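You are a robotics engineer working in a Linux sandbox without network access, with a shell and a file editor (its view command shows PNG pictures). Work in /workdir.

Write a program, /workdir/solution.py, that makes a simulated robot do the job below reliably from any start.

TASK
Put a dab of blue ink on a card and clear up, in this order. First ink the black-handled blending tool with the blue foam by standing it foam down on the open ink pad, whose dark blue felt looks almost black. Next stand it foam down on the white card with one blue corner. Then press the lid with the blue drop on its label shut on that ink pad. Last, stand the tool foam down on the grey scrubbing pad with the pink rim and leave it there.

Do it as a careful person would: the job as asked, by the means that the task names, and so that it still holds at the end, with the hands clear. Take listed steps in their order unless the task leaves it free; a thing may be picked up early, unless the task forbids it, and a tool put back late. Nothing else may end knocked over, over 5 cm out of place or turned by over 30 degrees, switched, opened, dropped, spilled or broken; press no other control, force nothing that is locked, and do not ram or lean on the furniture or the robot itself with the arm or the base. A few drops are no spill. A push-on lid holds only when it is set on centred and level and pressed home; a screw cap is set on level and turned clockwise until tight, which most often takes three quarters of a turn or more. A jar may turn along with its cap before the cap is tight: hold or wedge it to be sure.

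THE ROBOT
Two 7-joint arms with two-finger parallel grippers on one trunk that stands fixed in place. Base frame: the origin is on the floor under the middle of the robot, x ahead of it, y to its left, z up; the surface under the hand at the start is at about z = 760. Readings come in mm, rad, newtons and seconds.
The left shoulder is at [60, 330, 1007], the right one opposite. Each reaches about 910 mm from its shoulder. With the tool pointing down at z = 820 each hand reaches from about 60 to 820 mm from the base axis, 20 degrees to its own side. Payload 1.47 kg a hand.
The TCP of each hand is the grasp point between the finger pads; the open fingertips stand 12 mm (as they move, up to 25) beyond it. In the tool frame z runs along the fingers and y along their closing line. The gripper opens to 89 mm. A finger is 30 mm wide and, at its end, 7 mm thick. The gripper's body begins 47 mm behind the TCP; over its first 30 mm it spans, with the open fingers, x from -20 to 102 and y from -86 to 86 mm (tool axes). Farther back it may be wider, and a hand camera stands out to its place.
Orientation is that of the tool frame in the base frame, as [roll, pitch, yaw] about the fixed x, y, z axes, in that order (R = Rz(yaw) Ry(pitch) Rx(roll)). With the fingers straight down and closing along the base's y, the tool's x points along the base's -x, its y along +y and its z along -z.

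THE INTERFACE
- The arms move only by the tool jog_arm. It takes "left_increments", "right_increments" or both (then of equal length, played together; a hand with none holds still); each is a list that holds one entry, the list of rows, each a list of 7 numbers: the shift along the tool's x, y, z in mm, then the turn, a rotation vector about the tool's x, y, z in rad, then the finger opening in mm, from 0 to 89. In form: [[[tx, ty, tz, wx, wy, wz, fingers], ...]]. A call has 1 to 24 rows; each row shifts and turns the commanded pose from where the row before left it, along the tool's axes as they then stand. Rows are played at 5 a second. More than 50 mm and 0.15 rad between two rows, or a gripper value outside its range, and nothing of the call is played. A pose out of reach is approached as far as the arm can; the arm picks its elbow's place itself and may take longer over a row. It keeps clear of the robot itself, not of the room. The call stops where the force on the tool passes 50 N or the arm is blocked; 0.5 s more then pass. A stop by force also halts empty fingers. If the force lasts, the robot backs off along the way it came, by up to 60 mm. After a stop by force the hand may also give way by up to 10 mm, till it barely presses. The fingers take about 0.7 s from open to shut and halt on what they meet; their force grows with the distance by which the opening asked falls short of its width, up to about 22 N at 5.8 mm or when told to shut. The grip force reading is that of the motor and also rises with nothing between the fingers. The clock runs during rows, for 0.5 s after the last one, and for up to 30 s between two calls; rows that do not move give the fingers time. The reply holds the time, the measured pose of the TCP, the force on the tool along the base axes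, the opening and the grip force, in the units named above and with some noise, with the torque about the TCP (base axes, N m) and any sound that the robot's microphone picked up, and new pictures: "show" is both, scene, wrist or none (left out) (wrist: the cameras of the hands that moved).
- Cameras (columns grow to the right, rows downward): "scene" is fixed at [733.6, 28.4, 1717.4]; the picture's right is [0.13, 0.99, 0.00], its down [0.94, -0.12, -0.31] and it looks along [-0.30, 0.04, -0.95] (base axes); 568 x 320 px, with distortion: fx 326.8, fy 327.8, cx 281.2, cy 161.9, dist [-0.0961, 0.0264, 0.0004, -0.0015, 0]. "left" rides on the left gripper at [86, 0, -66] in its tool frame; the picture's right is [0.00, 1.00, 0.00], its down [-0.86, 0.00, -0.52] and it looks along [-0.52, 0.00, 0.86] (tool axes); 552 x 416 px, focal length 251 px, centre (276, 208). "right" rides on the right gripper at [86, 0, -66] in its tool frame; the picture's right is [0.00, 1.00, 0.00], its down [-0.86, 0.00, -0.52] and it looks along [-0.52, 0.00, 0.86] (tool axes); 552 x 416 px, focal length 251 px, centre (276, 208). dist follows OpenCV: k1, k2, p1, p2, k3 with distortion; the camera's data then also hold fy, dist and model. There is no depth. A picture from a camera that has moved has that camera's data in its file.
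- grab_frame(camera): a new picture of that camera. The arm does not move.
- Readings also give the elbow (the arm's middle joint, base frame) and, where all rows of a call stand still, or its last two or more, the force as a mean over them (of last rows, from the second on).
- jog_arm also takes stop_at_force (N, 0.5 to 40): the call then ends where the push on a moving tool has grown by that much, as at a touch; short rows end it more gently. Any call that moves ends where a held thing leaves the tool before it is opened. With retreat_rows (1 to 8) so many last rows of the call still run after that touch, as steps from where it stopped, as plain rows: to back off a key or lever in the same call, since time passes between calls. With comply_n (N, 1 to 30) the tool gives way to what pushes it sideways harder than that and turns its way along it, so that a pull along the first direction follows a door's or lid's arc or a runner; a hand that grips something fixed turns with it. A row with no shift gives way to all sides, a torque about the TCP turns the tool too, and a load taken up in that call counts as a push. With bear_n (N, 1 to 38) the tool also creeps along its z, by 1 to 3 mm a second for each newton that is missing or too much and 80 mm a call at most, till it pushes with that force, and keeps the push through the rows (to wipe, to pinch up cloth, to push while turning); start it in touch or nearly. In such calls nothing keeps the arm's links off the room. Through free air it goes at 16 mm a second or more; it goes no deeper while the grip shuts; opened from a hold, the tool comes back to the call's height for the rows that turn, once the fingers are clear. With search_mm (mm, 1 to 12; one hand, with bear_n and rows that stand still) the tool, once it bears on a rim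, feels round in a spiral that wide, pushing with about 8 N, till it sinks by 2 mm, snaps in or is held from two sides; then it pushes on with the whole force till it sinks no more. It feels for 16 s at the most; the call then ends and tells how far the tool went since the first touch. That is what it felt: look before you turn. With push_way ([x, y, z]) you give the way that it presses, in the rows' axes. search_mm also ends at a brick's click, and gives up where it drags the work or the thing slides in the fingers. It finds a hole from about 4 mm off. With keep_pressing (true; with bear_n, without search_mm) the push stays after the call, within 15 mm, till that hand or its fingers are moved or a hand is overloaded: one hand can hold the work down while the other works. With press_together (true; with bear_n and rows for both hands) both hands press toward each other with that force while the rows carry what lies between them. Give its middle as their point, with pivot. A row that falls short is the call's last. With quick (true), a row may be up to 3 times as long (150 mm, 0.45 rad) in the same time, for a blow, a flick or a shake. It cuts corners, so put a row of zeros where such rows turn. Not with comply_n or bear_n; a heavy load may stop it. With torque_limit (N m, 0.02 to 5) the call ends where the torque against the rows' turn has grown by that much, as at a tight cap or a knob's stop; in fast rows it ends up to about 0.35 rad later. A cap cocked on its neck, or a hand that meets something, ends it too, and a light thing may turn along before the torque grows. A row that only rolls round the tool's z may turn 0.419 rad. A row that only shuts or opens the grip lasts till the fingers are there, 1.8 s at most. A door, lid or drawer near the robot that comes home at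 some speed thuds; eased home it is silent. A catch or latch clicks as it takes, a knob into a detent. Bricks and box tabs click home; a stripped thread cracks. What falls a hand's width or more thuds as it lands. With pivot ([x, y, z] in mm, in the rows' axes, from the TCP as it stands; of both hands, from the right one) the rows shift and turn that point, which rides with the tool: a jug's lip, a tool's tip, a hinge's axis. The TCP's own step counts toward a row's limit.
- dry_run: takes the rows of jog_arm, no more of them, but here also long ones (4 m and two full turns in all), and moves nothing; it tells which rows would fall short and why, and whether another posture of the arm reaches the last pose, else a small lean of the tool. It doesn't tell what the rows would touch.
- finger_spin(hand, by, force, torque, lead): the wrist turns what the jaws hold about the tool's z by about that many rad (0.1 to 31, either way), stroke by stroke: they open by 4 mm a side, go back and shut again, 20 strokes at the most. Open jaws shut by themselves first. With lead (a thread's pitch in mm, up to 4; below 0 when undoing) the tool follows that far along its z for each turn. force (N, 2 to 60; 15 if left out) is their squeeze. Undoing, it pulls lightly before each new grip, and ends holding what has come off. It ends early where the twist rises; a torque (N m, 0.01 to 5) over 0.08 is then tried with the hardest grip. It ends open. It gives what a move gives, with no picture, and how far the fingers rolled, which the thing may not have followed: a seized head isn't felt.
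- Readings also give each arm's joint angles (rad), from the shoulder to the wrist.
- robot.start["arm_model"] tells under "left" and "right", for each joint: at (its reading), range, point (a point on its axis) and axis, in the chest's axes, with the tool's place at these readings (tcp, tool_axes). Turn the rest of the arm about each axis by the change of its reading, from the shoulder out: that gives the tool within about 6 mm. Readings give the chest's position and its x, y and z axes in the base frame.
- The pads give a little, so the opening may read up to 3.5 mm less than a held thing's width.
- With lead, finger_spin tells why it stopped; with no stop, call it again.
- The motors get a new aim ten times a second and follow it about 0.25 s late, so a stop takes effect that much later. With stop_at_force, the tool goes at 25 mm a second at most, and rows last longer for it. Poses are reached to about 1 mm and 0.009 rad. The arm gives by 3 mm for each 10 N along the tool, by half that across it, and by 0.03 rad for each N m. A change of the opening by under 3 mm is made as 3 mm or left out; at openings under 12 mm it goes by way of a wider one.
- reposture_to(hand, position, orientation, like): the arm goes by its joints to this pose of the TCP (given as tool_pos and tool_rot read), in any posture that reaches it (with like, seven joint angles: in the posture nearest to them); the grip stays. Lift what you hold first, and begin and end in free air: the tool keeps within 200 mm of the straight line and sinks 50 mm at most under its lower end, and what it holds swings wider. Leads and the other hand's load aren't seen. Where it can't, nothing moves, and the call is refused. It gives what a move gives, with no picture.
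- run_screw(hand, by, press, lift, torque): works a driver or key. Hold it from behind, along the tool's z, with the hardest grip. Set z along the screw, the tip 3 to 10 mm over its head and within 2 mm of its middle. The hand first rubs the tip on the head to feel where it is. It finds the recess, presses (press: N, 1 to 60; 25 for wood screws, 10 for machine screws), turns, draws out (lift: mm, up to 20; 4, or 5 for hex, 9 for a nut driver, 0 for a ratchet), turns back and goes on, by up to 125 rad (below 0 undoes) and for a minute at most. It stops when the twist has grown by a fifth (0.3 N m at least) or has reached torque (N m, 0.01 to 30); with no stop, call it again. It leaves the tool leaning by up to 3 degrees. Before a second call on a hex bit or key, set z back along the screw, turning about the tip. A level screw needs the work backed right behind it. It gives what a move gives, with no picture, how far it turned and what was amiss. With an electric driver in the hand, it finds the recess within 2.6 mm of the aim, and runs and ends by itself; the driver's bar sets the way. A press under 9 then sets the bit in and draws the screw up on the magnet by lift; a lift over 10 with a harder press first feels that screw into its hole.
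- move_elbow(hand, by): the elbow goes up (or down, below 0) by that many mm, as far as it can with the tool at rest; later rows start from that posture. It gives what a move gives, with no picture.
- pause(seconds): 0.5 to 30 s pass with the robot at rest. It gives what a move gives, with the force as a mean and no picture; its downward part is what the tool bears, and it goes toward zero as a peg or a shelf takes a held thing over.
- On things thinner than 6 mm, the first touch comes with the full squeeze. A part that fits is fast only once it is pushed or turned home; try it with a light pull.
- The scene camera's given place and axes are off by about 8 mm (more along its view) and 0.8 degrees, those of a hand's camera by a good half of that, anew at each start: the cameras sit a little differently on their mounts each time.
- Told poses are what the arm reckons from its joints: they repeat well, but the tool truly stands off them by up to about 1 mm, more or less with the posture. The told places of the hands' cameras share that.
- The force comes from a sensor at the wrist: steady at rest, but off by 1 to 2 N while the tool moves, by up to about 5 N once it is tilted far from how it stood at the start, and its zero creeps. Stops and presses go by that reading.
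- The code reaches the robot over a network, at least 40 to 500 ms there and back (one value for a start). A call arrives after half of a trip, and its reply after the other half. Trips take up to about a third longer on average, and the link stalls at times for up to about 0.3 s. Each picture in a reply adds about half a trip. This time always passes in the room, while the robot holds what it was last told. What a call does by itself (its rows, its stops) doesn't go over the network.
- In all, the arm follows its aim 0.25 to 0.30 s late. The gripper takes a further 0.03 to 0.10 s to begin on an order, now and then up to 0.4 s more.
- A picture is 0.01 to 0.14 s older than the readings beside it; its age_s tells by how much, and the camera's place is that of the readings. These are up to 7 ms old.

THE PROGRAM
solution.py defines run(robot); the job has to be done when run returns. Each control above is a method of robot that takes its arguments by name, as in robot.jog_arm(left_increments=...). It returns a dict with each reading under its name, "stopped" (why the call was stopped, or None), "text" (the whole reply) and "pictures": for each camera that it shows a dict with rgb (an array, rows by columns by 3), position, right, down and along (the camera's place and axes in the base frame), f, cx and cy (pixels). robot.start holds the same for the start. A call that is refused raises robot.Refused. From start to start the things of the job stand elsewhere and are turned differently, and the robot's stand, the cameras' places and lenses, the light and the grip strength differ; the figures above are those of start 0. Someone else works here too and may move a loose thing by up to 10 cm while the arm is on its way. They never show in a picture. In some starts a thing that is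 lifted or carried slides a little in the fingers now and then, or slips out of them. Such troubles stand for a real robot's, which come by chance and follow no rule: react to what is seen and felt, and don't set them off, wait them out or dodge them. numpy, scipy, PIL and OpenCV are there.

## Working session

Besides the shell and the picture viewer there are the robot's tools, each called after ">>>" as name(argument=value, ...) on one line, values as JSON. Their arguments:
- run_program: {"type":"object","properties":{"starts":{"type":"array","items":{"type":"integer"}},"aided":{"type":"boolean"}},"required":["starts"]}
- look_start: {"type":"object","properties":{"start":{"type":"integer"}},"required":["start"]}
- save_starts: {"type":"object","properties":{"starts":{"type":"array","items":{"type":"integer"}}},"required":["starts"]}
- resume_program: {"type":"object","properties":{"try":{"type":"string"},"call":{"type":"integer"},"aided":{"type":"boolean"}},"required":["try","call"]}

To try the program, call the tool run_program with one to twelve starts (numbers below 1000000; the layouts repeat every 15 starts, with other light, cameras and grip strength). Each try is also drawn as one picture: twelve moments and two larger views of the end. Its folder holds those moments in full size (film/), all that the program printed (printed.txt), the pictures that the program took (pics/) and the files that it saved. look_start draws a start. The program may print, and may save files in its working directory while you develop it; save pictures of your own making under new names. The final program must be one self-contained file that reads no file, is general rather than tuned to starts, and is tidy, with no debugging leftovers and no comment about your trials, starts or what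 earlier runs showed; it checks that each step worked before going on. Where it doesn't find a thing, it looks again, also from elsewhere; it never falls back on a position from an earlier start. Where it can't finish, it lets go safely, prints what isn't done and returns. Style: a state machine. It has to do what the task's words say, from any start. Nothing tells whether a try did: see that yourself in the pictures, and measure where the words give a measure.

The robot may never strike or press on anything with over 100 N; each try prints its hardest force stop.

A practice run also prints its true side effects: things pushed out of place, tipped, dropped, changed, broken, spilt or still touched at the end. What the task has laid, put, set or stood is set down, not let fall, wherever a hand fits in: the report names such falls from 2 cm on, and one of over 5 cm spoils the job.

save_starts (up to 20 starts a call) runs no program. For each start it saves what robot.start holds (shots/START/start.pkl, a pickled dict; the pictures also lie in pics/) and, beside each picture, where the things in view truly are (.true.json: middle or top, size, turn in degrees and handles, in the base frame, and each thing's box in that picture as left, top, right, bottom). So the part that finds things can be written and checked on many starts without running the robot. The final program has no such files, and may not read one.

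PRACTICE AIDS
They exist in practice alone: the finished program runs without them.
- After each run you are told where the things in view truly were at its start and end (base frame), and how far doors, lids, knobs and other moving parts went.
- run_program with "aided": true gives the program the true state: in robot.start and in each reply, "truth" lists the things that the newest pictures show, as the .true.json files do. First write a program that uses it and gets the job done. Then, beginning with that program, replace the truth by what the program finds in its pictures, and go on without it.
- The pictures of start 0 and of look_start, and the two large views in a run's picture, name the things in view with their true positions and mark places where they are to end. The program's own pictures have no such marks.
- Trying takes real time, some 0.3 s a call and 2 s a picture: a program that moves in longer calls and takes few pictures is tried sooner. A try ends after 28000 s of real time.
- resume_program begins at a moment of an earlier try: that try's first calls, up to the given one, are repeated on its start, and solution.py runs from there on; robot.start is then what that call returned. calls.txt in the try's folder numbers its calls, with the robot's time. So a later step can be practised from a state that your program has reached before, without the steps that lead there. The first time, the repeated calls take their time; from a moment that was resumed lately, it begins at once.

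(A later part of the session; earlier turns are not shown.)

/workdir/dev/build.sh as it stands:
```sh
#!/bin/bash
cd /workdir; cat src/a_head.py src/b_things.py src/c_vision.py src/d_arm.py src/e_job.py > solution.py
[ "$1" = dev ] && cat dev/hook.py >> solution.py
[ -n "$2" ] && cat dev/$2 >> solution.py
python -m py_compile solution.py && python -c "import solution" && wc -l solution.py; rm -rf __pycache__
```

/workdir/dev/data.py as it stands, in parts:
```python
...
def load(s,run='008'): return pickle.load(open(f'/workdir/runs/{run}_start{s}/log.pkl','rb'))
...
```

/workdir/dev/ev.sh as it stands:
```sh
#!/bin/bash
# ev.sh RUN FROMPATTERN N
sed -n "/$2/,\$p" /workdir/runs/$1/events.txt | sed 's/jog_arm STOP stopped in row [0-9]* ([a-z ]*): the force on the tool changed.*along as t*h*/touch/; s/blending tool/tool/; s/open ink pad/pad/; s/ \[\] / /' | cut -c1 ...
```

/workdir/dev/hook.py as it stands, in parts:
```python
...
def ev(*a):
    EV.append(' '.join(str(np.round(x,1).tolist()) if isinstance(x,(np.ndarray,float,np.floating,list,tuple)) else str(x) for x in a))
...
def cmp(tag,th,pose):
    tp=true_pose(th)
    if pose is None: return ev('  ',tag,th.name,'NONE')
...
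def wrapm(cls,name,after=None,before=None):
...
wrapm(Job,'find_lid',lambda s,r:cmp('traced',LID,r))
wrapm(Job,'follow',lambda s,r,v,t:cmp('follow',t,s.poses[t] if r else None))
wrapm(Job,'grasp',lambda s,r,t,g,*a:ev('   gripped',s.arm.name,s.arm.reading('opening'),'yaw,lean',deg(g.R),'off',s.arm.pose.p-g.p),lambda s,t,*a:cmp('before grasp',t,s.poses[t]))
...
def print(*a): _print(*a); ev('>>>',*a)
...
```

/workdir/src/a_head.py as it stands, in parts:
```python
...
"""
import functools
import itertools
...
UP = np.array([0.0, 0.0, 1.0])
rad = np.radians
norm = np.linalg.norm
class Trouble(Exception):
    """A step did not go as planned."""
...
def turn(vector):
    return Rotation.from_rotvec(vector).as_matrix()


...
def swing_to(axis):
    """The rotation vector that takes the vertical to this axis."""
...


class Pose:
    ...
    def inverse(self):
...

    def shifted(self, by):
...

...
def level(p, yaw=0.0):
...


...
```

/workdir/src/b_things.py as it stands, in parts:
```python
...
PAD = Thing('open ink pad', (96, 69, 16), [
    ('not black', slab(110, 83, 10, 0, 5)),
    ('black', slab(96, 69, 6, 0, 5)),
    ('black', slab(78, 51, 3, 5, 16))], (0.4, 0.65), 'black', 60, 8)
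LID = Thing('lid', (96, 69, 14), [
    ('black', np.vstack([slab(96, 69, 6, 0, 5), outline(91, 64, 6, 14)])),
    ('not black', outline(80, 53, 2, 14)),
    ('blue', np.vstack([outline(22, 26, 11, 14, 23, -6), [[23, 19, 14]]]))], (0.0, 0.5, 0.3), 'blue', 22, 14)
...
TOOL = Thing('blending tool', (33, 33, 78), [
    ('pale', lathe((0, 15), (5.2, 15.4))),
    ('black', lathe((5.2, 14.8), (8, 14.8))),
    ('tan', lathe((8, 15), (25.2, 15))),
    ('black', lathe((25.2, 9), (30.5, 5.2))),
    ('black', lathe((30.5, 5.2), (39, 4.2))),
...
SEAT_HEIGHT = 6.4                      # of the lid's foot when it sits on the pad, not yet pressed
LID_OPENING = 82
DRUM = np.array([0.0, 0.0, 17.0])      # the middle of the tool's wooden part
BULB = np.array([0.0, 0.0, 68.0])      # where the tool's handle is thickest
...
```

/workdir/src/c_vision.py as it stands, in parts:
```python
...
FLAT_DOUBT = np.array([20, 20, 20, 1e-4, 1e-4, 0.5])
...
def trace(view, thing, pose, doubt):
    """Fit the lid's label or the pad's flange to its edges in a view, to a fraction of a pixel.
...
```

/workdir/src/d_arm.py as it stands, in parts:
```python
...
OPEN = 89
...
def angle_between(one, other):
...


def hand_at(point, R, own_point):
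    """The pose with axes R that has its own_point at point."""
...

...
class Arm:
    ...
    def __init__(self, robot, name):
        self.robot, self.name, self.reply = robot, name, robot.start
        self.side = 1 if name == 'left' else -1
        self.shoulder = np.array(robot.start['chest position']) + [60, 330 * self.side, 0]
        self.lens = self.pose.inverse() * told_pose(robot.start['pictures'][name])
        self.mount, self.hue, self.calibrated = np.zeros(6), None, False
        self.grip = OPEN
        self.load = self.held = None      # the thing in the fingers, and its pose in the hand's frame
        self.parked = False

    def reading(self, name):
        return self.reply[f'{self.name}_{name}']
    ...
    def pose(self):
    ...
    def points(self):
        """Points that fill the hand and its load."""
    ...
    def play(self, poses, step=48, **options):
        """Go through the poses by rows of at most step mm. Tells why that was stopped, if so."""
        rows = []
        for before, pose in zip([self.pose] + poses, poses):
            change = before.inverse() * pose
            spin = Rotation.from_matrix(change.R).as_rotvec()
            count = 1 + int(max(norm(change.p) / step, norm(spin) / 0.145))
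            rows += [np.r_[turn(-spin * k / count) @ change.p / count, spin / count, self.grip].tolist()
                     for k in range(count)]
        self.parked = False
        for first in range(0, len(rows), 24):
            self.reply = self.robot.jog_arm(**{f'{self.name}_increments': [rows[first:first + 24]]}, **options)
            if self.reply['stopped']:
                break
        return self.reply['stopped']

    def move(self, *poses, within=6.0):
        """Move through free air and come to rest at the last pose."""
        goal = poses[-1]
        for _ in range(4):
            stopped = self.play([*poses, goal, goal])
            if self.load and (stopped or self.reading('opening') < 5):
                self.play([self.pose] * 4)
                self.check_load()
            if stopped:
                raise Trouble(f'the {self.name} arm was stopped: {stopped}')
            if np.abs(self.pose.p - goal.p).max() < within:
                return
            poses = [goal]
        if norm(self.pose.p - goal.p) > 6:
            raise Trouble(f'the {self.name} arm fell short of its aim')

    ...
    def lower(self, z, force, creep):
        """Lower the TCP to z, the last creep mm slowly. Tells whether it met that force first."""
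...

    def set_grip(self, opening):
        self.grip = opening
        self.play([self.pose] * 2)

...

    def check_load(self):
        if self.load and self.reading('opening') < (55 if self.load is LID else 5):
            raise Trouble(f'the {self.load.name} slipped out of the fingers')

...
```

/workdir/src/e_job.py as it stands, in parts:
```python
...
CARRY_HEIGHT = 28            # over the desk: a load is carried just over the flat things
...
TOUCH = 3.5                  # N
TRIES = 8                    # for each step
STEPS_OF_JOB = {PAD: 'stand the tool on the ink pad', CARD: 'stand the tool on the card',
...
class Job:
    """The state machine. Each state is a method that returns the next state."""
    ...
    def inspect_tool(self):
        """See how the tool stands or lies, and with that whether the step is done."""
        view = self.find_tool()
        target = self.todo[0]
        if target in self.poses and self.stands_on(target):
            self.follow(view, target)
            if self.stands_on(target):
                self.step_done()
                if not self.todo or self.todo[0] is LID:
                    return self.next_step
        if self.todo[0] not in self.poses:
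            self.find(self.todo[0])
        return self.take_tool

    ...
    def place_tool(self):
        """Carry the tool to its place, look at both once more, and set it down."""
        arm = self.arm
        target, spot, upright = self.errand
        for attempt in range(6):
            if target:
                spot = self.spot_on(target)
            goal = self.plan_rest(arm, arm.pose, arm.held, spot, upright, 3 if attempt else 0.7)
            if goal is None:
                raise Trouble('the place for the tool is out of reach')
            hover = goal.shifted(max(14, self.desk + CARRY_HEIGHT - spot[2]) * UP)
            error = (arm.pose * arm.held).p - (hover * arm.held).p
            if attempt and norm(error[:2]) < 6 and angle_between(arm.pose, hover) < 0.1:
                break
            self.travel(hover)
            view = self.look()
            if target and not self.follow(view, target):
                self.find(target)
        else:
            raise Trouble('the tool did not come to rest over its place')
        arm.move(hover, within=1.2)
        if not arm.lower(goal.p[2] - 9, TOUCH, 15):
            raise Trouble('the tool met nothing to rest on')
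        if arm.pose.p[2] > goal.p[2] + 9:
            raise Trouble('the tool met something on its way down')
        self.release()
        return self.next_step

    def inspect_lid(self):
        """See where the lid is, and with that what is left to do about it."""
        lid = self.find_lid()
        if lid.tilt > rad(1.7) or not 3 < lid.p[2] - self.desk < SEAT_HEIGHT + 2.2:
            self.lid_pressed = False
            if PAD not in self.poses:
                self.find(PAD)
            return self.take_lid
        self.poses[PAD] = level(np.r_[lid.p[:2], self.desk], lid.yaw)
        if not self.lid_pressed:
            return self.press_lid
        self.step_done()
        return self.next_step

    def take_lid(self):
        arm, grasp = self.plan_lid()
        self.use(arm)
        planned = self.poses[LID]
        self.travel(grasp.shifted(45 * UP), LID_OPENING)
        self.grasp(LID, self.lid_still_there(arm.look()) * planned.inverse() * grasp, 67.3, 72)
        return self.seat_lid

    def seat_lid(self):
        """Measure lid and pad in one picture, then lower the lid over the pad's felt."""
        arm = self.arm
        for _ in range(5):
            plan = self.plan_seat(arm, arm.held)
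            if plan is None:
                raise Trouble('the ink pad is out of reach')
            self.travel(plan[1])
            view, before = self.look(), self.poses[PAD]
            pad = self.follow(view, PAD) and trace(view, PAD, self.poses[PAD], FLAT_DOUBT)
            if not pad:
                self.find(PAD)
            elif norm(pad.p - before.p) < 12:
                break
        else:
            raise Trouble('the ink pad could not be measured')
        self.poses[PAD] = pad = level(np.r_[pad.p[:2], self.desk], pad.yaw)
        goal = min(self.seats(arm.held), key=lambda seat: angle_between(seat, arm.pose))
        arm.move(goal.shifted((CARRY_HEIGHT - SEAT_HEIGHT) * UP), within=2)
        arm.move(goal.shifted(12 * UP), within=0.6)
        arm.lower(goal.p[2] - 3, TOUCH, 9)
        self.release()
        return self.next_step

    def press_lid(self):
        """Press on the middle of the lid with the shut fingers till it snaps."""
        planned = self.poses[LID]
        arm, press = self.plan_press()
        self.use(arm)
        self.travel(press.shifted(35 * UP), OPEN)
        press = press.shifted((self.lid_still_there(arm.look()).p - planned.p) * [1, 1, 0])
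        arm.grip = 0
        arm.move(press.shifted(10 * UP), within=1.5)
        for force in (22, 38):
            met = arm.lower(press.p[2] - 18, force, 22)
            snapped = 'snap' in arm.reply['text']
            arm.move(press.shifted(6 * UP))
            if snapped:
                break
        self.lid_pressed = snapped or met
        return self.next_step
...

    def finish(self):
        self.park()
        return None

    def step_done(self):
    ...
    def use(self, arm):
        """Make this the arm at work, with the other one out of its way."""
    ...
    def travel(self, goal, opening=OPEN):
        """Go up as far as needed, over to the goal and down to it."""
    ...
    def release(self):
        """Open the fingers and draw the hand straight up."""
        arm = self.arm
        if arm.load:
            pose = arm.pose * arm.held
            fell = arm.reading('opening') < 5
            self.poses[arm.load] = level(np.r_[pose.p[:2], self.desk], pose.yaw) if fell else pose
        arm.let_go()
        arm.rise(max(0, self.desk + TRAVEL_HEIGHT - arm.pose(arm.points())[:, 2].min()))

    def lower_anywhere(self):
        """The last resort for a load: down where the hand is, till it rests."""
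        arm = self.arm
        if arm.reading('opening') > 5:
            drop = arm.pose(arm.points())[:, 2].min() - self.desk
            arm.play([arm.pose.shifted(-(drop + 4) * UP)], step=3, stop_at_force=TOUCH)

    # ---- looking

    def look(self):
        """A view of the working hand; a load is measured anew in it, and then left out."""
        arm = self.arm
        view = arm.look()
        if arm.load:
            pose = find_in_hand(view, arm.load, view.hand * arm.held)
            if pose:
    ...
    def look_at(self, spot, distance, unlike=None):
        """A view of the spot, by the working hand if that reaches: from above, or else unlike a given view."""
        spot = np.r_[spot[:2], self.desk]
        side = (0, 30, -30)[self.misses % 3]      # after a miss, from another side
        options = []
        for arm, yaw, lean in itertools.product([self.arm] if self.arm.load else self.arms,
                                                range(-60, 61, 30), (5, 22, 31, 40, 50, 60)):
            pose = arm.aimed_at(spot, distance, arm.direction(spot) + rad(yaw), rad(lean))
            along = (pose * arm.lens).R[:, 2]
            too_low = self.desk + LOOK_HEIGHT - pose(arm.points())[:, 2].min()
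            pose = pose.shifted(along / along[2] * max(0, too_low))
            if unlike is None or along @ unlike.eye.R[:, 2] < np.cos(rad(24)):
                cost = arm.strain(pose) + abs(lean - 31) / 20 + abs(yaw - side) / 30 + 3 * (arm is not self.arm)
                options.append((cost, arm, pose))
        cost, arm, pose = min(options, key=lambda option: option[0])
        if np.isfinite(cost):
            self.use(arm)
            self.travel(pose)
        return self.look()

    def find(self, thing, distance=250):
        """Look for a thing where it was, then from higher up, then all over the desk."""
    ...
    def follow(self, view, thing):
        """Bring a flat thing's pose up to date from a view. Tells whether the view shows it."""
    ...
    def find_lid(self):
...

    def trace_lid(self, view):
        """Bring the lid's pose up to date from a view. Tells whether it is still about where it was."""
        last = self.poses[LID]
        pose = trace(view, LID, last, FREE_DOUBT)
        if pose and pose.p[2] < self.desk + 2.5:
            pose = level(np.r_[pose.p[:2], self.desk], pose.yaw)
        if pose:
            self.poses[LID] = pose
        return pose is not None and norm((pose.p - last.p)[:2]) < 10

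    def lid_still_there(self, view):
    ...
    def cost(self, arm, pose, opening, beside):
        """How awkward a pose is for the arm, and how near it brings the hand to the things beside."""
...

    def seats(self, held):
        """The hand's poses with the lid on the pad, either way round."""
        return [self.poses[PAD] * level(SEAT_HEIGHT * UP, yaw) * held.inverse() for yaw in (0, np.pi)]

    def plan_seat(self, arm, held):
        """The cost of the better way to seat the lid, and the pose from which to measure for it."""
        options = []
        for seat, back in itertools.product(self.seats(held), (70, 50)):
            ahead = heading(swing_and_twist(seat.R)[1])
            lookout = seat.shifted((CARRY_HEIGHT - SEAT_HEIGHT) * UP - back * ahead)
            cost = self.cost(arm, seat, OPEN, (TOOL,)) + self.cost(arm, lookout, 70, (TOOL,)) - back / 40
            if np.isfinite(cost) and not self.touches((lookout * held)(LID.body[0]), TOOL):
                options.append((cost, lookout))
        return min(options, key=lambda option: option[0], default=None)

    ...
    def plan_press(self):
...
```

>>> run_program(starts=[5,3], aided=true)

```text
start 5: the program ran to its end; ended at 240 s after 126 calls; force stops 0; side effects: none; picture: runs/014_start5/film.png
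truly, at the start (base frame, mm): blending tool for blue ink middle [703.0, -106.0, 773.0], turned -84.0 degrees; blue ink pad middle [588.0, 119.0, 768.0], turned -48.0 degrees; white card with a blue corner middle [689.0, -24.0, 761.0], its own corners [[620.0, 31.0, 760.0], [619.0, -77.0, 760.0], [759.0, -78.0, 760.0], [759.0, 30.0, 760.0]], 100% lying open; stamp scrubbing pad middle [477.0, -239.0, 767.0], turned 93.0 degrees; blue foam pad middle [742.0, -101.0, 779.0], turned -84.0 degrees; ink roller middle [667.0, -470.0, 767.0], turned -90.0 degrees
truly, at the end (base frame, mm): blending tool for blue ink middle [703.0, -106.0, 773.0], turned -84.0 degrees; blue ink pad middle [589.0, 120.0, 768.0], turned -48.0 degrees; white card with a blue corner middle [689.0, -24.0, 761.0], its own corners [[620.0, 31.0, 760.0], [619.0, -77.0, 760.0], [759.0, -78.0, 760.0], [759.0, 30.0, 760.0]], 100% lying open; stamp scrubbing pad middle [477.0, -239.0, 767.0], turned 93.0 degrees; blue ink pad lid middle [587.0, 118.0, 776.0], turned -47.0 degrees; blue foam pad middle [742.0, -101.0, 779.0], turned -84.0 degrees; yellow ink pad lid middle [904.0, 82.0, 772.0], turned -97.0 degrees; yellow ink pad middle [904.0, 82.0, 768.0], turned -97.0 degrees; red ink pad lid middle [900.0, 205.0, 772.0], turned -79.0 degrees; red ink pad middle [900.0, 205.0, 768.0], turned -79.0 degrees; white gift tag blank middle [835.0, 330.0, 761.0], its own corners [[796.0, 361.0, 760.0], [790.0, 307.0, 760.0], [875.0, 299.0, 760.0], [880.0, 352.0, 760.0]], 100% lying open; teal ink pad lid middle [900.0, -40.0, 772.0], turned -87.0 degrees; teal ink pad middle [900.0, -40.0, 768.0], turned -87.0 degrees; ink roller middle [667.0, -470.0, 767.0], turned -90.0 degrees; blending tool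 for yellow ink middle [995.0, 100.0, 802.0], turned -90.0 degrees; rubber roller middle [734.0, -470.0, 776.0], turned to 1.8 degrees (shut 0.0, open 360.0)
truly, parts that move: heat tool switch turns from -12 (shut) to 12 (open) degrees: -12 at the start, -12 to -12 on the way, -12 at the end; rubber roller turns from 0 (shut) to 360 (open) degrees: 1.8 at the start, 1.8 to 1.8 on the way, 1.8 at the end
Not done: press the lid shut on the ink pad
Not done: leave the tool on the scrubbing pad
calls 126 pics 27 time 239.9 cpu 13

start 3: the program ran to its end; ended at 215 s after 132 calls; force stops 0; side effects: none; picture: runs/014_start3/film.png
truly, at the start (base frame, mm): blending tool for blue ink middle [703.0, -106.0, 773.0], turned -84.0 degrees; blue ink pad middle [645.0, 119.0, 768.0], turned -163.0 degrees; white card with a blue corner middle [689.0, -24.0, 761.0], its own corners [[620.0, 31.0, 760.0], [619.0, -77.0, 760.0], [759.0, -78.0, 760.0], [759.0, 30.0, 760.0]], 100% lying open; stamp scrubbing pad middle [570.0, -329.0, 767.0], turned 46.0 degrees; blue foam pad middle [742.0, -101.0, 779.0], turned -84.0 degrees; ink roller middle [667.0, -470.0, 767.0], turned -90.0 degrees; blue ink pad lid middle [784.0, 151.0, 767.0], turned -64.0 degrees; cream card middle [670.0, 465.0, 761.0], its own corners [[602.0, 521.0, 760.0], [598.0, 413.0, 760.0], [738.0, 408.0, 760.0], [742.0, 516.0, 760.0]], 100% lying open; rubber roller middle [734.0, -470.0, 776.0], turned to 1.8 degrees (shut 0.0, open 360.0)
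truly, at the end (base frame, mm): blending tool for blue ink middle [703.0, -106.0, 773.0], turned -84.0 degrees; blue ink pad middle [643.0, 124.0, 768.0], turned -163.0 degrees; white card with a blue corner middle [689.0, -24.0, 761.0], its own corners [[620.0, 31.0, 760.0], [619.0, -77.0, 760.0], [759.0, -78.0, 760.0], [759.0, 30.0, 760.0]], 100% lying open; stamp scrubbing pad middle [570.0, -329.0, 767.0], turned 46.0 degrees; blue ink pad lid middle [646.0, 121.0, 777.0], turned 17.0 degrees; yellow ink pad lid middle [904.0, 82.0, 772.0], turned -97.0 degrees; yellow ink pad middle [904.0, 82.0, 768.0], turned -97.0 degrees; red ink pad lid middle [900.0, 205.0, 772.0], turned -79.0 degrees; red ink pad middle [900.0, 205.0, 768.0], turned -79.0 degrees; white gift tag blank middle [835.0, 330.0, 761.0], its own corners [[796.0, 361.0, 760.0], [790.0, 307.0, 760.0], [875.0, 299.0, 760.0], [880.0, 352.0, 760.0]], 100% lying open; teal ink pad lid middle [900.0, -40.0, 772.0], turned -87.0 degrees; blending tool for yellow ink middle [995.0, 100.0, 802.0], turned -90.0 degrees; ink roller middle [667.0, -470.0, 767.0], turned -90.0 degrees; cream card middle [670.0, 465.0, 761.0], its own corners [[602.0, 521.0, 760.0], [598.0, 413.0, 760.0], [738.0, 408.0, 760.0], [742.0, 516.0, 760.0]], 100% lying open; blending tool for red ink middle [995.0, 210.0, 802.0], turned -90.0 degrees; kraft gift tag blank middle [832.0, 420.0, 761.0], its own corners [[787.0, 443.0, 760.0], [792.0, 389.0, 760.0], [877.0, 397.0, 760.0], [872.0, 450.0, 760.0]], 100% lying open
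truly, parts that move: rubber roller turns from 0 (shut) to 360 (open) degrees: 1.8 at the start, 1.8 to 1.8 on the way, 1.8 at the end; heat tool switch turns from -12 (shut) to 12 (open) degrees: -12 at the start, -12 to -12 on the way, -12 at the end
Not done: press the lid shut on the ink pad
Not done: leave the tool on the scrubbing pad
calls 132 pics 27 time 214.8 cpu 14
```

```bash
cd /workdir && sed -i 's/cut -c1-170/cut -c1-${W:-170}/' dev/ev.sh; for s in 5 3; do echo == $s; W=220 dev/ev.sh 014_start$s take_lid 24; done
```

```text
== 5
take_lid l call 33 t 99.0 pic 13
   before grasp lid [785.0, 149.5, 760.0] tilt 0.0 err [1.0, -1.5, 0.0] -0.3 truetilt 0
   gripped left 68.8 yaw,lean [-64.3, 24.0] off [0.2, -0.2, 0.4]
   in hand lid [540.6, 171.0, 787.1] tilt 0.2 err [0.6, -1.0, -0.9] 0.2 truetilt 0
      slid [-1.4, -1.1, 0.1] [-0.2, 0.1, -0.3]
   follow pad [588.1, 118.3, 760.0] tilt 0.0 err [0.1, -0.7, 0.0] 0.4 truetilt 0
   traced pad [588.9, 118.0, 759.1] tilt 0.0 err [0.9, -1.0, -0.9] 0.2 truetilt 0
(0, 0) hover [0.5, 0.4, 9.1] down [0.6, -0.8, 3.7] F [-1.1, -0.4, 5.2] cop [9.9, -39.2] dheld [-0.7, -0.1, -2.5] [3.3, 2.2, -6.3] true z 769.0 5 [584.0, 122.0]
(0, 1) hover [0.3, 0.9, 9.3] down [0.4, 0.8, 4.0] F [-1.9, 0.4, 7.1] cop [10.1, -29.0] dheld [-0.1, -0.0, -0.1] [-0.1, 0.3, 0.0] true z 771.0 1 [584.0, 123.0]
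(0, -1) hover [0.5, -0.6, 9.0] down [0.6, -1.2, 2.2] F [-0.1, 0.6, 3.2] cop [-18.8, -33.3] dheld [-0.9, -0.2, -0.6] [2.2, 3.7, 0.1] true z 770.0 5 [584.0, 122.0]
(0, 2) hover [0.3, 2.0, 8.7] down [0.4, 2.3, 3.6] F [-0.9, -0.1, 5.1] cop [7.0, -24.8] dheld [0.0, -0.1, -0.1] [-0.8, 0.2, 0.6] true z 771.0 1 [585.0, 122.0]
(0, -2) hover [-0.1, -1.7, 9.5] down [0.7, -2.1, 2.0] F [-1.3, -0.6, 3.8] cop [-0.2, 40.6] dheld [0.1, 0.0, -0.1] [0.4, -0.2, 0.2] true z 770.0 2 [586.0, 121.0]
(0, 0) hover [-0.1, -0.3, 9.6] down [0.1, 0.1, 0.1] F [0.2, 0.1, 0.2] cop [-53.4, 3.3] dheld [0.1, -0.0, -0.1] [0.0, -0.2, 0.1] true z 768.0 2 [585.0, 122.0]
(1, 0) hover [0.9, -0.0, 9.0] down [0.8, 0.4, 0.9] F [-0.2, 0.3, 0.1] cop [21.9, -62.0] dheld [0.0, 0.0, 0.0] [0.1, -0.1, 0.0] true z 769.0 2 [585.0, 122.0]
(-1, 0) hover [-0.8, -0.5, 8.9] down [-1.0, 0.2, 1.8] F [-0.2, -0.7, 2.8] cop [1.4, -4.9] dheld [-5.5, 0.1, -0.4] [1.9, -3.9, 0.7] true z 769.0 4 [586.0, 122.0]
(2, 0) hover [1.7, 0.1, 9.2] down [1.8, 0.0, 0.7] F [0.6, 0.4, 1.9] cop [-49.1, -0.4] dheld [-0.5, 0.1, 0.8] [0.4, 3.8, -0.3] true z 769.0 3 [588.0, 119.0]
(-2, 0) hover [-2.1, -0.3, 9.0] down [-0.8, 0.2, 3.6] F [-1.4, -0.6, 7.1] cop [11.7, 21.9] dheld [-0.1, 0.0, 0.2] [0.7, 0.7, 0.3] true z 771.0 0 [589.0, 119.0]
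(2, 2) hover [2.1, 2.2, 8.9] down [2.5, 1.8, 1.2] F [0.3, -0.1, 1.3] cop [-31.3, 20.1] dheld [-0.3, 0.5, 1.4] [2.2, 4.0, -0.4] true z 769.0 3 [589.0, 119.0]
(0, 0) hover [0.1, 0.0, 9.0] down [1.3, 0.4, 4.4] F [0.1, -0.9, 6.6] cop [6.2, 31.6] dheld [-0.2, 0.3, 1.3] [2.2, 0.5, 0.5] true z 771.0 1 [591.0, 119.0]
   release at [588.0, 119.4, 772.0] tilt 2.0 yaw,lean [-41.0, 35.2] F [0.2, -0.8, 0.2] rel pad [1.65, -0.36, 11.98]
>>> Not done: press the lid shut on the ink pad
>>> Not done: leave the tool on the scrubbing pad
== 3
take_lid l call 33 t 91.4 pic 13
   before grasp lid [786.4, 153.4, 760.0] tilt 0.0 err [2.4, 2.4, 0.0] -0.1 truetilt 0
   gripped left 68.8 yaw,lean [-64.1, 24.0] off [0.5, -0.4, 1.6]
   in hand lid [579.3, 100.8, 789.4] tilt 0.8 err [2.3, 2.8, 0.4] -0.1 truetilt 0
      slid [1.2, 0.3, -0.5] [-0.5, 0.1, -0.4]
   follow pad [647.8, 121.8, 760.0] tilt 0.0 err [2.8, 2.8, 0.0] -0.2 truetilt 0
   traced pad [647.7, 121.7, 761.1] tilt 0.0 err [2.7, 2.7, 1.1] -0.0 truetilt 0
(0, 0) hover [0.5, 0.3, 9.0] down [-0.3, -0.9, 2.9] F [0.2, -0.2, 3.4] cop [4.0, -22.9] dheld [-0.2, -0.1, 0.2] [-1.2, 3.3, -0.0] true z 769.0 4 [645.0, 119.0]
(0, 1) hover [0.0, 1.1, 9.2] down [-0.2, 0.4, 3.2] F [0.3, 0.1, 4.9] cop [2.7, -10.7] dheld [-0.2, -0.1, 0.2] [-0.2, 3.5, -0.0] true z 769.0 4 [644.0, 120.0]
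(0, -1) hover [-0.1, -0.8, 8.7] down [1.0, -1.7, 5.5] F [-0.7, 0.4, 7.8] cop [1.4, 6.9] dheld [-0.1, 0.0, 0.1] [0.0, 0.8, 0.1] true z 771.0 2 [644.0, 121.0]
(0, 2) hover [0.0, 1.9, 8.5] down [0.8, 1.2, 5.3] F [-0.9, 0.8, 6.2] cop [6.4, 14.3] dheld [-0.0, -0.0, 0.0] [-0.2, 0.6, -0.0] true z 771.0 2 [643.0, 123.0]
(0, -2) hover [-0.1, -2.0, 8.6] down [0.8, -2.8, 5.2] F [-1.3, 0.6, 6.6] cop [-1.2, 2.2] dheld [-0.1, -0.0, 0.0] [-0.2, 1.1, 0.1] true z 771.0 3 [644.0, 121.0]
(0, 0) hover [0.3, 0.5, 9.3] down [0.8, -1.4, 5.5] F [-0.1, 1.8, 7.9] cop [-0.3, 5.7] dheld [-0.1, 0.3, -0.2] [1.9, 1.0, 0.0] true z 771.0 3 [643.0, 121.0]
(1, 0) hover [1.5, 0.4, 8.8] down [1.8, -0.6, 5.2] F [-0.2, 1.2, 6.5] cop [6.7, -2.6] dheld [-0.0, -0.3, 0.2] [-1.7, -0.2, 0.0] true z 771.0 0 [644.0, 122.0]
(-1, 0) hover [-1.1, -0.4, 9.1] down [-0.4, -0.9, 5.4] F [-0.6, 0.5, 8.1] cop [-5.7, 4.3] dheld [-0.1, -0.0, -0.0] [-0.0, 1.0, -0.0] true z 771.0 2 [643.0, 122.0]
(2, 0) hover [1.5, 0.7, 9.0] down [3.4, -1.9, 5.5] F [-0.4, 1.1, 8.0] cop [-3.5, 4.6] dheld [0.0, 0.3, -0.0] [1.8, 0.8, 0.0] true z 771.0 2 [646.0, 122.0]
(-2, 0) hover [-1.5, -0.1, 8.8] down [-1.5, -0.1, 4.7] F [0.1, 1.0, 6.6] cop [-6.7, 31.9] dheld [-0.0, -0.0, 0.1] [-0.2, -0.7, 0.0] true z 770.0 1 [644.0, 123.0]
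(2, 2) hover [2.0, 1.8, 9.4] down [2.7, 1.2, 5.3] F [-0.9, 1.8, 7.9] cop [8.6, 5.2] dheld [-0.1, -0.3, 0.2] [-1.8, 0.2, -0.0] true z 771.0 1 [645.0, 124.0]
(0, 0) hover [-0.1, 0.2, 9.4] down [0.7, -0.5, 5.4] F [-0.6, 1.4, 7.8] cop [-4.5, 4.3] dheld [0.1, 0.3, -0.1] [1.9, 0.8, -0.0] true z 771.0 3 [644.0, 123.0]
   release at [647.4, 122.5, 771.6] tilt 2.0 yaw,lean [16.1, 35.1] F [0.1, 0.0, 2.1] rel pad [-0.05, 0.88, 11.56]
>>> Not done: press the lid shut on the ink pad
>>> Not done: leave the tool on the scrubbing pad
```

```bash
cd /workdir && python - <<'E'
import pickle,itertools
for s in (6,4):
    D=pickle.load(open(f'runs/012_start{s}/log.pkl','rb'))['log']
    seq=[(l['call'],tuple(l['truth']['blue ink pad lid'].get('foot_top_z',())),l['truth']['blue ink pad lid']['tilt']) for l in D[22:] if 'blue ink pad lid' in l['truth']]
    print(s,[(k,[x[0] for x in g][0]) for k,g in itertools.groupby(seq,key=lambda x:x[1:])][:25])
E
for s in 6 4 7 1 2; do echo $s; grep -c 'heard' runs/012_start$s/events.txt;  grep heard runs/012_start$s/events.txt | sed 's/the force on.*along as t//' | cut -c1-140 | head -4; done 2>&1
```

```text
6 [(((760.0, 774.0), 0), 72), (((786.0, 801.0), 1), 88), (((766.0, 780.0), 0), 96), (((783.0, 798.0), 1), 2743), (((867.0, 893.0), 7), 2746), (((998.0, 1024.0), 7), 2748), (((1018.0, 1045.0), 8), 2750), (((1017.0, 1043.0), 7), 2752), (((1017.0, 1044.0), 8), 2754), (((1017.0, 1044.0), 7), 2756), (((1018.0, 1044.0), 8), 2758), (((1016.0, 1043.0), 8), 2760), (((1017.0, 1044.0), 8), 2762), (((974.0, 1030.0), 26), 2764), (((766.0, 780.0), 0), 2770), (((782.0, 797.0), 1), 2803), (((867.0, 893.0), 7), 2806), (((998.0, 1024.0), 8), 2808), (((1017.0, 1044.0), 8), 2810), (((1018.0, 1044.0), 8), 2812), (((1018.0, 1045.0), 8), 2814), (((1018.0, 1044.0), 7),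 2816), (((1000.0, 1041.0), 17), 2818), (((1017.0, 1043.0), 8), 2820), (((1000.0, 1041.0), 17), 2822)]
4 [(((760.0, 774.0), 0), 73), (((760.0, 793.0), 14), 88), (((787.0, 801.0), 0), 98), (((764.0, 794.0), 11), 104), (((787.0, 802.0), 1), 112), (((766.0, 780.0), 0), 119)]
6
1
   call 102 jog_arm STOP None heard: snap [609.2, 89.9, 811.0] F [0.3, -0.2, -0.3] T [30.0, 40.0, 0.0] open 0.0
4
1
   call 141 jog_arm STOP None heard: snap [692.3, 48.0, 812.1] F [-0.2, 0.6, -0.1] T [-60.0, -30.0, -30.0] open 0.0
7
grep: runs/012_start7/events.txt: No such file or directory
grep: runs/012_start7/events.txt: No such file or directory
1
1
   call 93 jog_arm STOP stopped in row 22 (left hand):  heard: snap [650.2, 159.2, 803.5] F [-0.1, -0.1, 1.5] T [40.0, 60.0, 0.0] open 0.0
2
1
   call 114 jog_arm STOP stopped in row 20 (left hand):  heard: snap [590.8, 104.6, 804.0] F [-0.1, 0.0, -0.1] T [-10.0, -10.0, -10.0] open 
```

```bash
cd /workdir && python - <<'E'
import pickle,itertools
D=pickle.load(open(f'runs/012_start6/log.pkl','rb'))['log']
for l in D:
    if l['call'] in (88,96,99,109,2738,2743,2746,2750,2770,2803) or l is D[-1]:
        T=l['truth']; print(l['call'],l['state'],T['blue ink pad lid']['centre'],T['blue ink pad lid']['yaw'],T['blue ink pad']['centre'],T['blue ink pad']['yaw'])
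import cv2,numpy as np
ims=[cv2.imdecode(l['pic']['rgb'],1)[...,::-1] for l in D if l['call'] in (96,2743,2746,2770)]
cv2.imwrite('dev/a.png',np.hstack(ims[:3]))
E
```

```text
88 seat_lid [572.0, 150.0, 794.0] -56.0 [609.0, 91.0, 768.0] 124.0
96 inspect_lid [609.0, 91.0, 773.0] -57.0 [609.0, 90.0, 768.0] 124.0
99 press_lid [609.0, 91.0, 773.0] -57.0 [609.0, 90.0, 768.0] 124.0
109 inspect_lid [608.0, 91.0, 773.0] -57.0 [608.0, 91.0, 768.0] 123.0
2743 seat_lid [462.0, 185.0, 790.0] -63.0 [463.0, 185.0, 785.0] 118.0
2746 seat_lid [454.0, 141.0, 880.0] -25.0 [455.0, 141.0, 875.0] 155.0
2750 seat_lid [417.0, 26.0, 1031.0] -40.0 [418.0, 26.0, 1026.0] 141.0
2770 inspect_lid [492.0, 125.0, 773.0] -63.0 [492.0, 125.0, 768.0] 118.0
2803 seat_lid [460.0, 186.0, 789.0] -64.0 [460.0, 186.0, 784.0] 117.0
3081 inspect_tool [488.0, 137.0, 773.0] -63.0 [488.0, 137.0, 768.0] 118.0
```

View /workdir/dev/a.png

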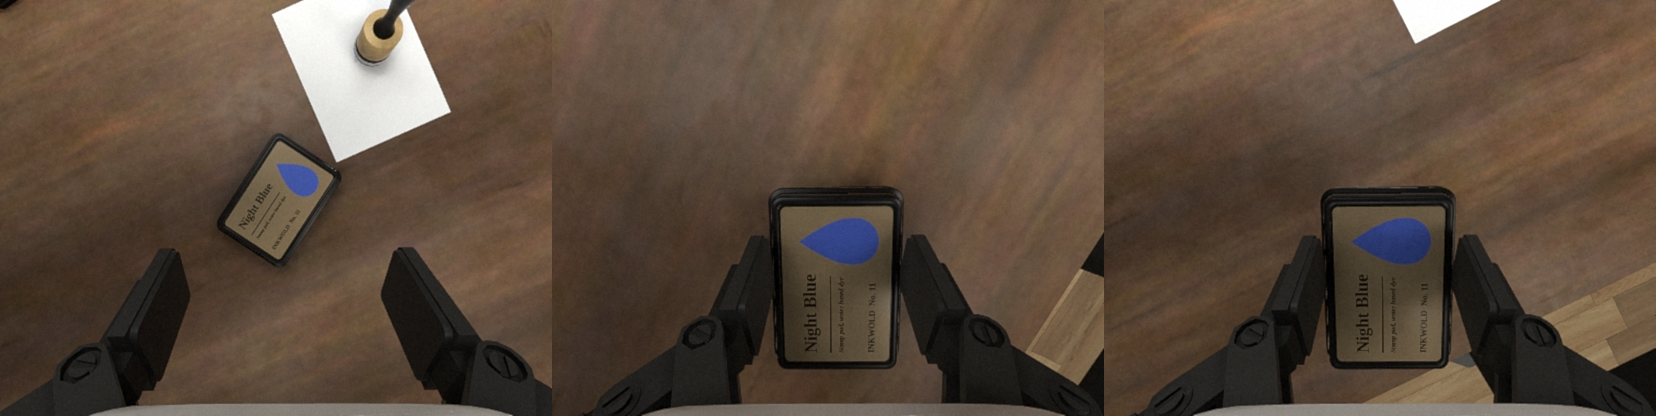

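```bash
cd /workdir && rm -f runs/012_start4/log.pkl runs/012_start6/log.pkl && python - <<'E'
def sub(s,a,b,new):
    i=s.index(a); j=s.index(b,i); return s[:i]+new+s[j:]
p='src/b_things.py'; s=open(p).read()
s=s.replace("LID_OPENING = 82\n","SLEEVE_CORNER = np.array([40.0, 26.5, 4.0])      # inside the lid, where it fits round the pad's rim\nLID_OPENING = 82\n")
open(p,'w').write(s)

p='src/d_arm.py'; s=open(p).read()
s=s.replace("        self.parked = False\n\n    def reading","        self.parked = self.heard_snap = False\n\n    def reading")
s=s.replace("""            if self.reply['stopped']:
                break
        return""","""            self.heard_snap |= 'snap' in self.reply['text']
            if self.reply['stopped']:
                break
        return""")
s=s.replace("""    def set_grip(self, opening):""","""    def press(self, z, force):
        \"\"\"Push down on something that the TCP meets at z, till it snaps or bears that force, and ease off.

        The arm bends under the load, so each step also gives way sideways. Tells whether the push was made.
        \"\"\"
        idle, steps = np.array(self.reading('force')), []
        self.heard_snap = pushed = False
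        while not pushed and len(steps) < 22 and self.pose.p[2] > z - 8:
            load = self.reading('force') - idle
            if load[2] > 8 and self.pose.p[2] > z + 5:
                break
            pushed = self.heard_snap or load[2] > force
            steps.append(np.r_[0.3 * load[:2], -2.5])
            if self.play([self.pose.shifted(steps[-1])] * 3):
                return False
        self.play([self.pose.shifted(-back) for back in np.cumsum(steps[::-1], 0)])
        return pushed

    def set_grip(self, opening):""")
s=s.replace("""    def check_load(self):
        if self.load and self.reading('opening') < (55 if self.load is LID else 5):
""","""    def holds(self):
        return self.load is not None and self.reading('opening') > (55 if self.load is LID else 5)

    def check_load(self):
        if self.load and not self.holds():
""")
s=s.replace("if self.load and (stopped or self.reading('opening') < 5):","if self.load and (stopped or not self.holds()):")
open(p,'w').write(s)

p='src/e_job.py'; s=open(p).read()
s=s.replace("""        if self.todo[0] not in self.poses:
            self.find(self.todo[0])
        return self.take_tool""","""        self.find(self.todo[0])
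        return self.take_tool""")
s=s.replace("""            if target and not self.follow(view, target):
                self.find(target)
""","""            if target and not self.follow(view, target):
                raise Trouble(f'the {target.name} is not where it was')
""")
s=sub(s,"    def inspect_lid(","    def take_lid(",'''    def inspect_lid(self):
        """See where the lid is, and with that what is left to do about it."""
        lid = self.find_lid()
        height = lid.p[2] - self.desk
        seated = lid.tilt < rad(2.1) and 3 < height < SEAT_HEIGHT + 2.8
        if height < 3:
            self.find(PAD)
        elif seated or PAD not in self.poses or norm(lid.p - self.poses[PAD].p) > 80:
            self.poses[PAD] = level(np.r_[lid.p[:2], self.desk], lid.yaw)
        if not seated:
            self.lid_pressed = False
            return self.take_lid
        if not self.lid_pressed:
            return self.press_lid
        self.step_done()
        return self.next_step

''')
s=sub(s,"    def seat_lid(","    def finish(",'''    def seat_lid(self):
        """Hook one lowered corner of the lid over the pad's rim, draw it tight, and level the lid.

        The light pad slides into that corner, which takes up the error of measuring.
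        """
        arm = self.arm
        seat = min(self.seats(self.measure_pad()), key=lambda seat: angle_between(seat, arm.pose * arm.held))

        def hooked(corner, outward, up, tilt):
            lid = turn(swing_to(corner * [0.07, 0.105, 0] * tilt + UP))
            pivot = corner * SLEEVE_CORNER
            return seat * hand_at(pivot + corner * [outward, outward, up], lid, pivot) * arm.held.inverse()

        corner = min((np.array([x, y, 1]) for x in (-1, 1) for y in (-1, 1)),
                     key=lambda corner: self.cost(arm, hooked(corner, 0, 0, 1), OPEN, (TOOL,)))
        arm.move(hooked(corner, 1.7, CARRY_HEIGHT - SEAT_HEIGHT, 1))
        self.look()
        arm.move(hooked(corner, 1.7, 13, 1), within=0.6)
        low = hooked(corner, 1.7, 1.4, 1).p[2]
        if arm.lower(low, TOUCH, 8) and arm.pose.p[2] > low + 2.5:
            raise Trouble('the lid met the rim of the ink pad')
        stages = [(0, 1.4, 1), (-1.5, 1.4, 1), (-3, 1.4, 1), (-3, 1.4, 1),
                  (-3.4, 1.4, 0.7), (-3.8, 1.4, 0.4), (-4.2, 1.4, 0), (-4.2, 0.7, 0), (-4.2, 0, 0), (-4.2, 0, 0)]
        arm.play([hooked(corner, *stage) for stage in stages], stop_at_force=2 * TOUCH)
        self.release()
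        return self.next_step

    def press_lid(self):
        """Press on the middle of the lid with the shut fingers till it snaps."""
        planned = self.poses[LID]
        arm, press = self.plan_press()
        self.use(arm)
        self.travel(press.shifted(35 * UP), OPEN)
        press = press.shifted((self.lid_still_there(arm.look()).p - planned.p) * [1, 1, 0])
        arm.grip = 0
        arm.move(press.shifted(20 * UP))
        arm.move(press.shifted(3 * UP), within=1.5)
        self.lid_pressed = arm.press(press.p[2], SNAP_FORCE) or arm.heard_snap
        return self.next_step

    def recover(self):
        """Set down what the hand still holds, if it can where that was taken, and draw the hand up."""
        arm = self.arm
        if arm.holds():
            with contextlib.suppress(Trouble):
                self.travel(self.taken_at.shifted(14 * UP))
        if arm.holds():
            with contextlib.suppress(Trouble):
                gap = arm.pose(arm.points())[:, 2].min() - self.desk
                arm.lower(arm.pose.p[2] - gap - 5, TOUCH, 40)
        self.release()
        return self.next_step

''')
s=sub(s,"    def lower_anywhere(","    # ---- looking","")
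s=s.replace("""            fell = arm.reading('opening') < 5
            self.poses[arm.load] = level(np.r_[pose.p[:2], self.desk], pose.yaw) if fell else pose""","""            self.poses[arm.load] = pose if arm.holds() else level(np.r_[pose.p[:2], self.desk], pose.yaw)""")
s=s.replace("""itertools.product([self.arm] if self.arm.load else self.arms,
                                                range(-60, 61, 30), (5, 22, 31, 40, 50, 60)):""","""itertools.product(self.arms, range(-60, 61, 30), (5, 22, 31, 40, 50, 60)):""")
s=s.replace("""    def trace_lid(self, view):""",'''    def measure_pad(self):
        """The exact pose of the open pad, from a view that also shows the lid in the hand."""
        for _ in range(4):
            before = self.poses[PAD]
            plan = self.plan_seat(self.arm, self.arm.held)
            if plan is None:
                raise Trouble('the ink pad is out of reach')
            self.travel(plan[1])
            view = self.look()
            if not self.follow(view, PAD):
                raise Trouble('the ink pad is not where it was')
            pad = trace(view, PAD, self.poses[PAD], FLAT_DOUBT)
            if pad and norm(pad.p - before.p) < 12 and abs(pad.p[2] - self.desk) < 4:
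                return pad
        raise Trouble('the ink pad could not be measured')

    def trace_lid(self, view):''')
s=sub(s,"    def seats(","    def plan_seat(",'''    @staticmethod
    def seats(pad):
        """The lid's poses on the pad, either way round."""
        return [pad * level(SEAT_HEIGHT * UP, yaw) for yaw in (0, np.pi)]

''')
s=s.replace("""        for seat, back in itertools.product(self.seats(held), (70, 50)):
""","""        for lid, back in itertools.product(self.seats(self.poses[PAD]), (70, 50)):
            seat = lid * held.inverse()
""")
s=s.replace("TRIES = 8                    # for each step","SNAP_FORCE = 38              # the lid is shut at this push at the latest\nTRIES = 10                   # for each step")
open(p,'w').write(s)
p='src/a_head.py'; s=open(p).read()
s=s.replace("import functools","import contextlib\nimport functools")
open(p,'w').write(s)
p='dev/hook.py'; s=open(p).read()
s=s.replace("wrapm(Job,'follow'","wrapm(Job,'measure_pad',lambda s,r:cmp('traced',PAD,r))\nwrapm(Arm,'press',lambda s,r,*a:ev('   pressed',r,'snap',s.heard_snap))\nwrapm(Job,'follow'")
open(p,'w').write(s)
E
cat > dev/x_lid.py <<'E'
_ns=Job.next_step
def ns(self):
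    if self.todo and self.todo[0] is PAD: self.todo[:]=[LID]
    return _ns(self)
ns.__name__='next_step'
Job.next_step=ns
E
dev/build.sh dev x_lid.py
```

```text
1339 solution.py
```

>>> run_program(starts=[3,5], aided=true)

```text
start 3: the program ran to its end; ended at 154 s after 74 calls; force stops 0; side effects: none; picture: runs/015_start3/film.png
truly, at the start (base frame, mm): blending tool for blue ink middle [703.0, -106.0, 773.0], turned -84.0 degrees; blue ink pad middle [645.0, 119.0, 768.0], turned -163.0 degrees; white card with a blue corner middle [689.0, -24.0, 761.0], its own corners [[620.0, 31.0, 760.0], [619.0, -77.0, 760.0], [759.0, -78.0, 760.0], [759.0, 30.0, 760.0]], 100% lying open; stamp scrubbing pad middle [570.0, -329.0, 767.0], turned 46.0 degrees; blue foam pad middle [742.0, -101.0, 779.0], turned -84.0 degrees; ink roller middle [667.0, -470.0, 767.0], turned -90.0 degrees; blue ink pad lid middle [784.0, 151.0, 767.0], turned -64.0 degrees; cream card middle [670.0, 465.0, 761.0], its own corners [[602.0, 521.0, 760.0], [598.0, 413.0, 760.0], [738.0, 408.0, 760.0], [742.0, 516.0, 760.0]], 100% lying open; rubber roller middle [734.0, -470.0, 776.0], turned to 1.8 degrees (shut 0.0, open 360.0)
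truly, at the end (base frame, mm): blending tool for blue ink middle [703.0, -106.0, 773.0], turned -84.0 degrees; white card with a blue corner middle [689.0, -24.0, 761.0], its own corners [[620.0, 31.0, 760.0], [619.0, -77.0, 760.0], [759.0, -78.0, 760.0], [759.0, 30.0, 760.0]], 100% lying open; stamp scrubbing pad middle [570.0, -329.0, 767.0], turned 46.0 degrees; ink roller middle [667.0, -470.0, 767.0], turned -90.0 degrees; craft heat tool middle [696.0, -585.0, 785.0], turned -90.0 degrees; cream card middle [670.0, 465.0, 761.0], its own corners [[602.0, 521.0, 760.0], [598.0, 413.0, 760.0], [738.0, 408.0, 760.0], [742.0, 516.0, 760.0]], 100% lying open; rubber roller middle [734.0, -470.0, 776.0], turned to 1.8 degrees (shut 0.0, open 360.0)
truly, parts that move: rubber roller turns from 0 (shut) to 360 (open) degrees: 1.8 at the start, 1.8 to 1.8 on the way, 1.8 at the end; heat tool switch turns from -12 (shut) to 12 (open) degrees: -12 at the start, -12 to -12 on the way, -12 at the end
Done: press the lid shut on the ink pad
All done.
calls 74 pics 20 time 153.8 cpu 13

start 5: the program ran to its end; ended at 167 s after 71 calls; force stops 0; side effects: none; picture: runs/015_start5/film.png
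truly, at the start (base frame, mm): blending tool for blue ink middle [703.0, -106.0, 773.0], turned -84.0 degrees; blue ink pad middle [588.0, 119.0, 768.0], turned -48.0 degrees; white card with a blue corner middle [689.0, -24.0, 761.0], its own corners [[620.0, 31.0, 760.0], [619.0, -77.0, 760.0], [759.0, -78.0, 760.0], [759.0, 30.0, 760.0]], 100% lying open; stamp scrubbing pad middle [477.0, -239.0, 767.0], turned 93.0 degrees; blue foam pad middle [742.0, -101.0, 779.0], turned -84.0 degrees; ink roller middle [667.0, -470.0, 767.0], turned -90.0 degrees
truly, at the end (base frame, mm): blending tool for blue ink middle [703.0, -106.0, 773.0], turned -84.0 degrees; white card with a blue corner middle [689.0, -24.0, 761.0], its own corners [[620.0, 31.0, 760.0], [619.0, -77.0, 760.0], [759.0, -78.0, 760.0], [759.0, 30.0, 760.0]], 100% lying open; stamp scrubbing pad middle [477.0, -239.0, 767.0], turned 93.0 degrees; ink roller middle [667.0, -470.0, 767.0], turned -90.0 degrees; rubber roller middle [734.0, -470.0, 776.0], turned to 1.8 degrees (shut 0.0, open 360.0)
truly, parts that move: heat tool switch turns from -12 (shut) to 12 (open) degrees: -12 at the start, -12 to -12 on the way, -12 at the end; rubber roller turns from 0 (shut) to 360 (open) degrees: 1.8 at the start, 1.8 to 1.8 on the way, 1.8 at the end
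Done: press the lid shut on the ink pad
All done.
calls 71 pics 20 time 167.3 cpu 12
```

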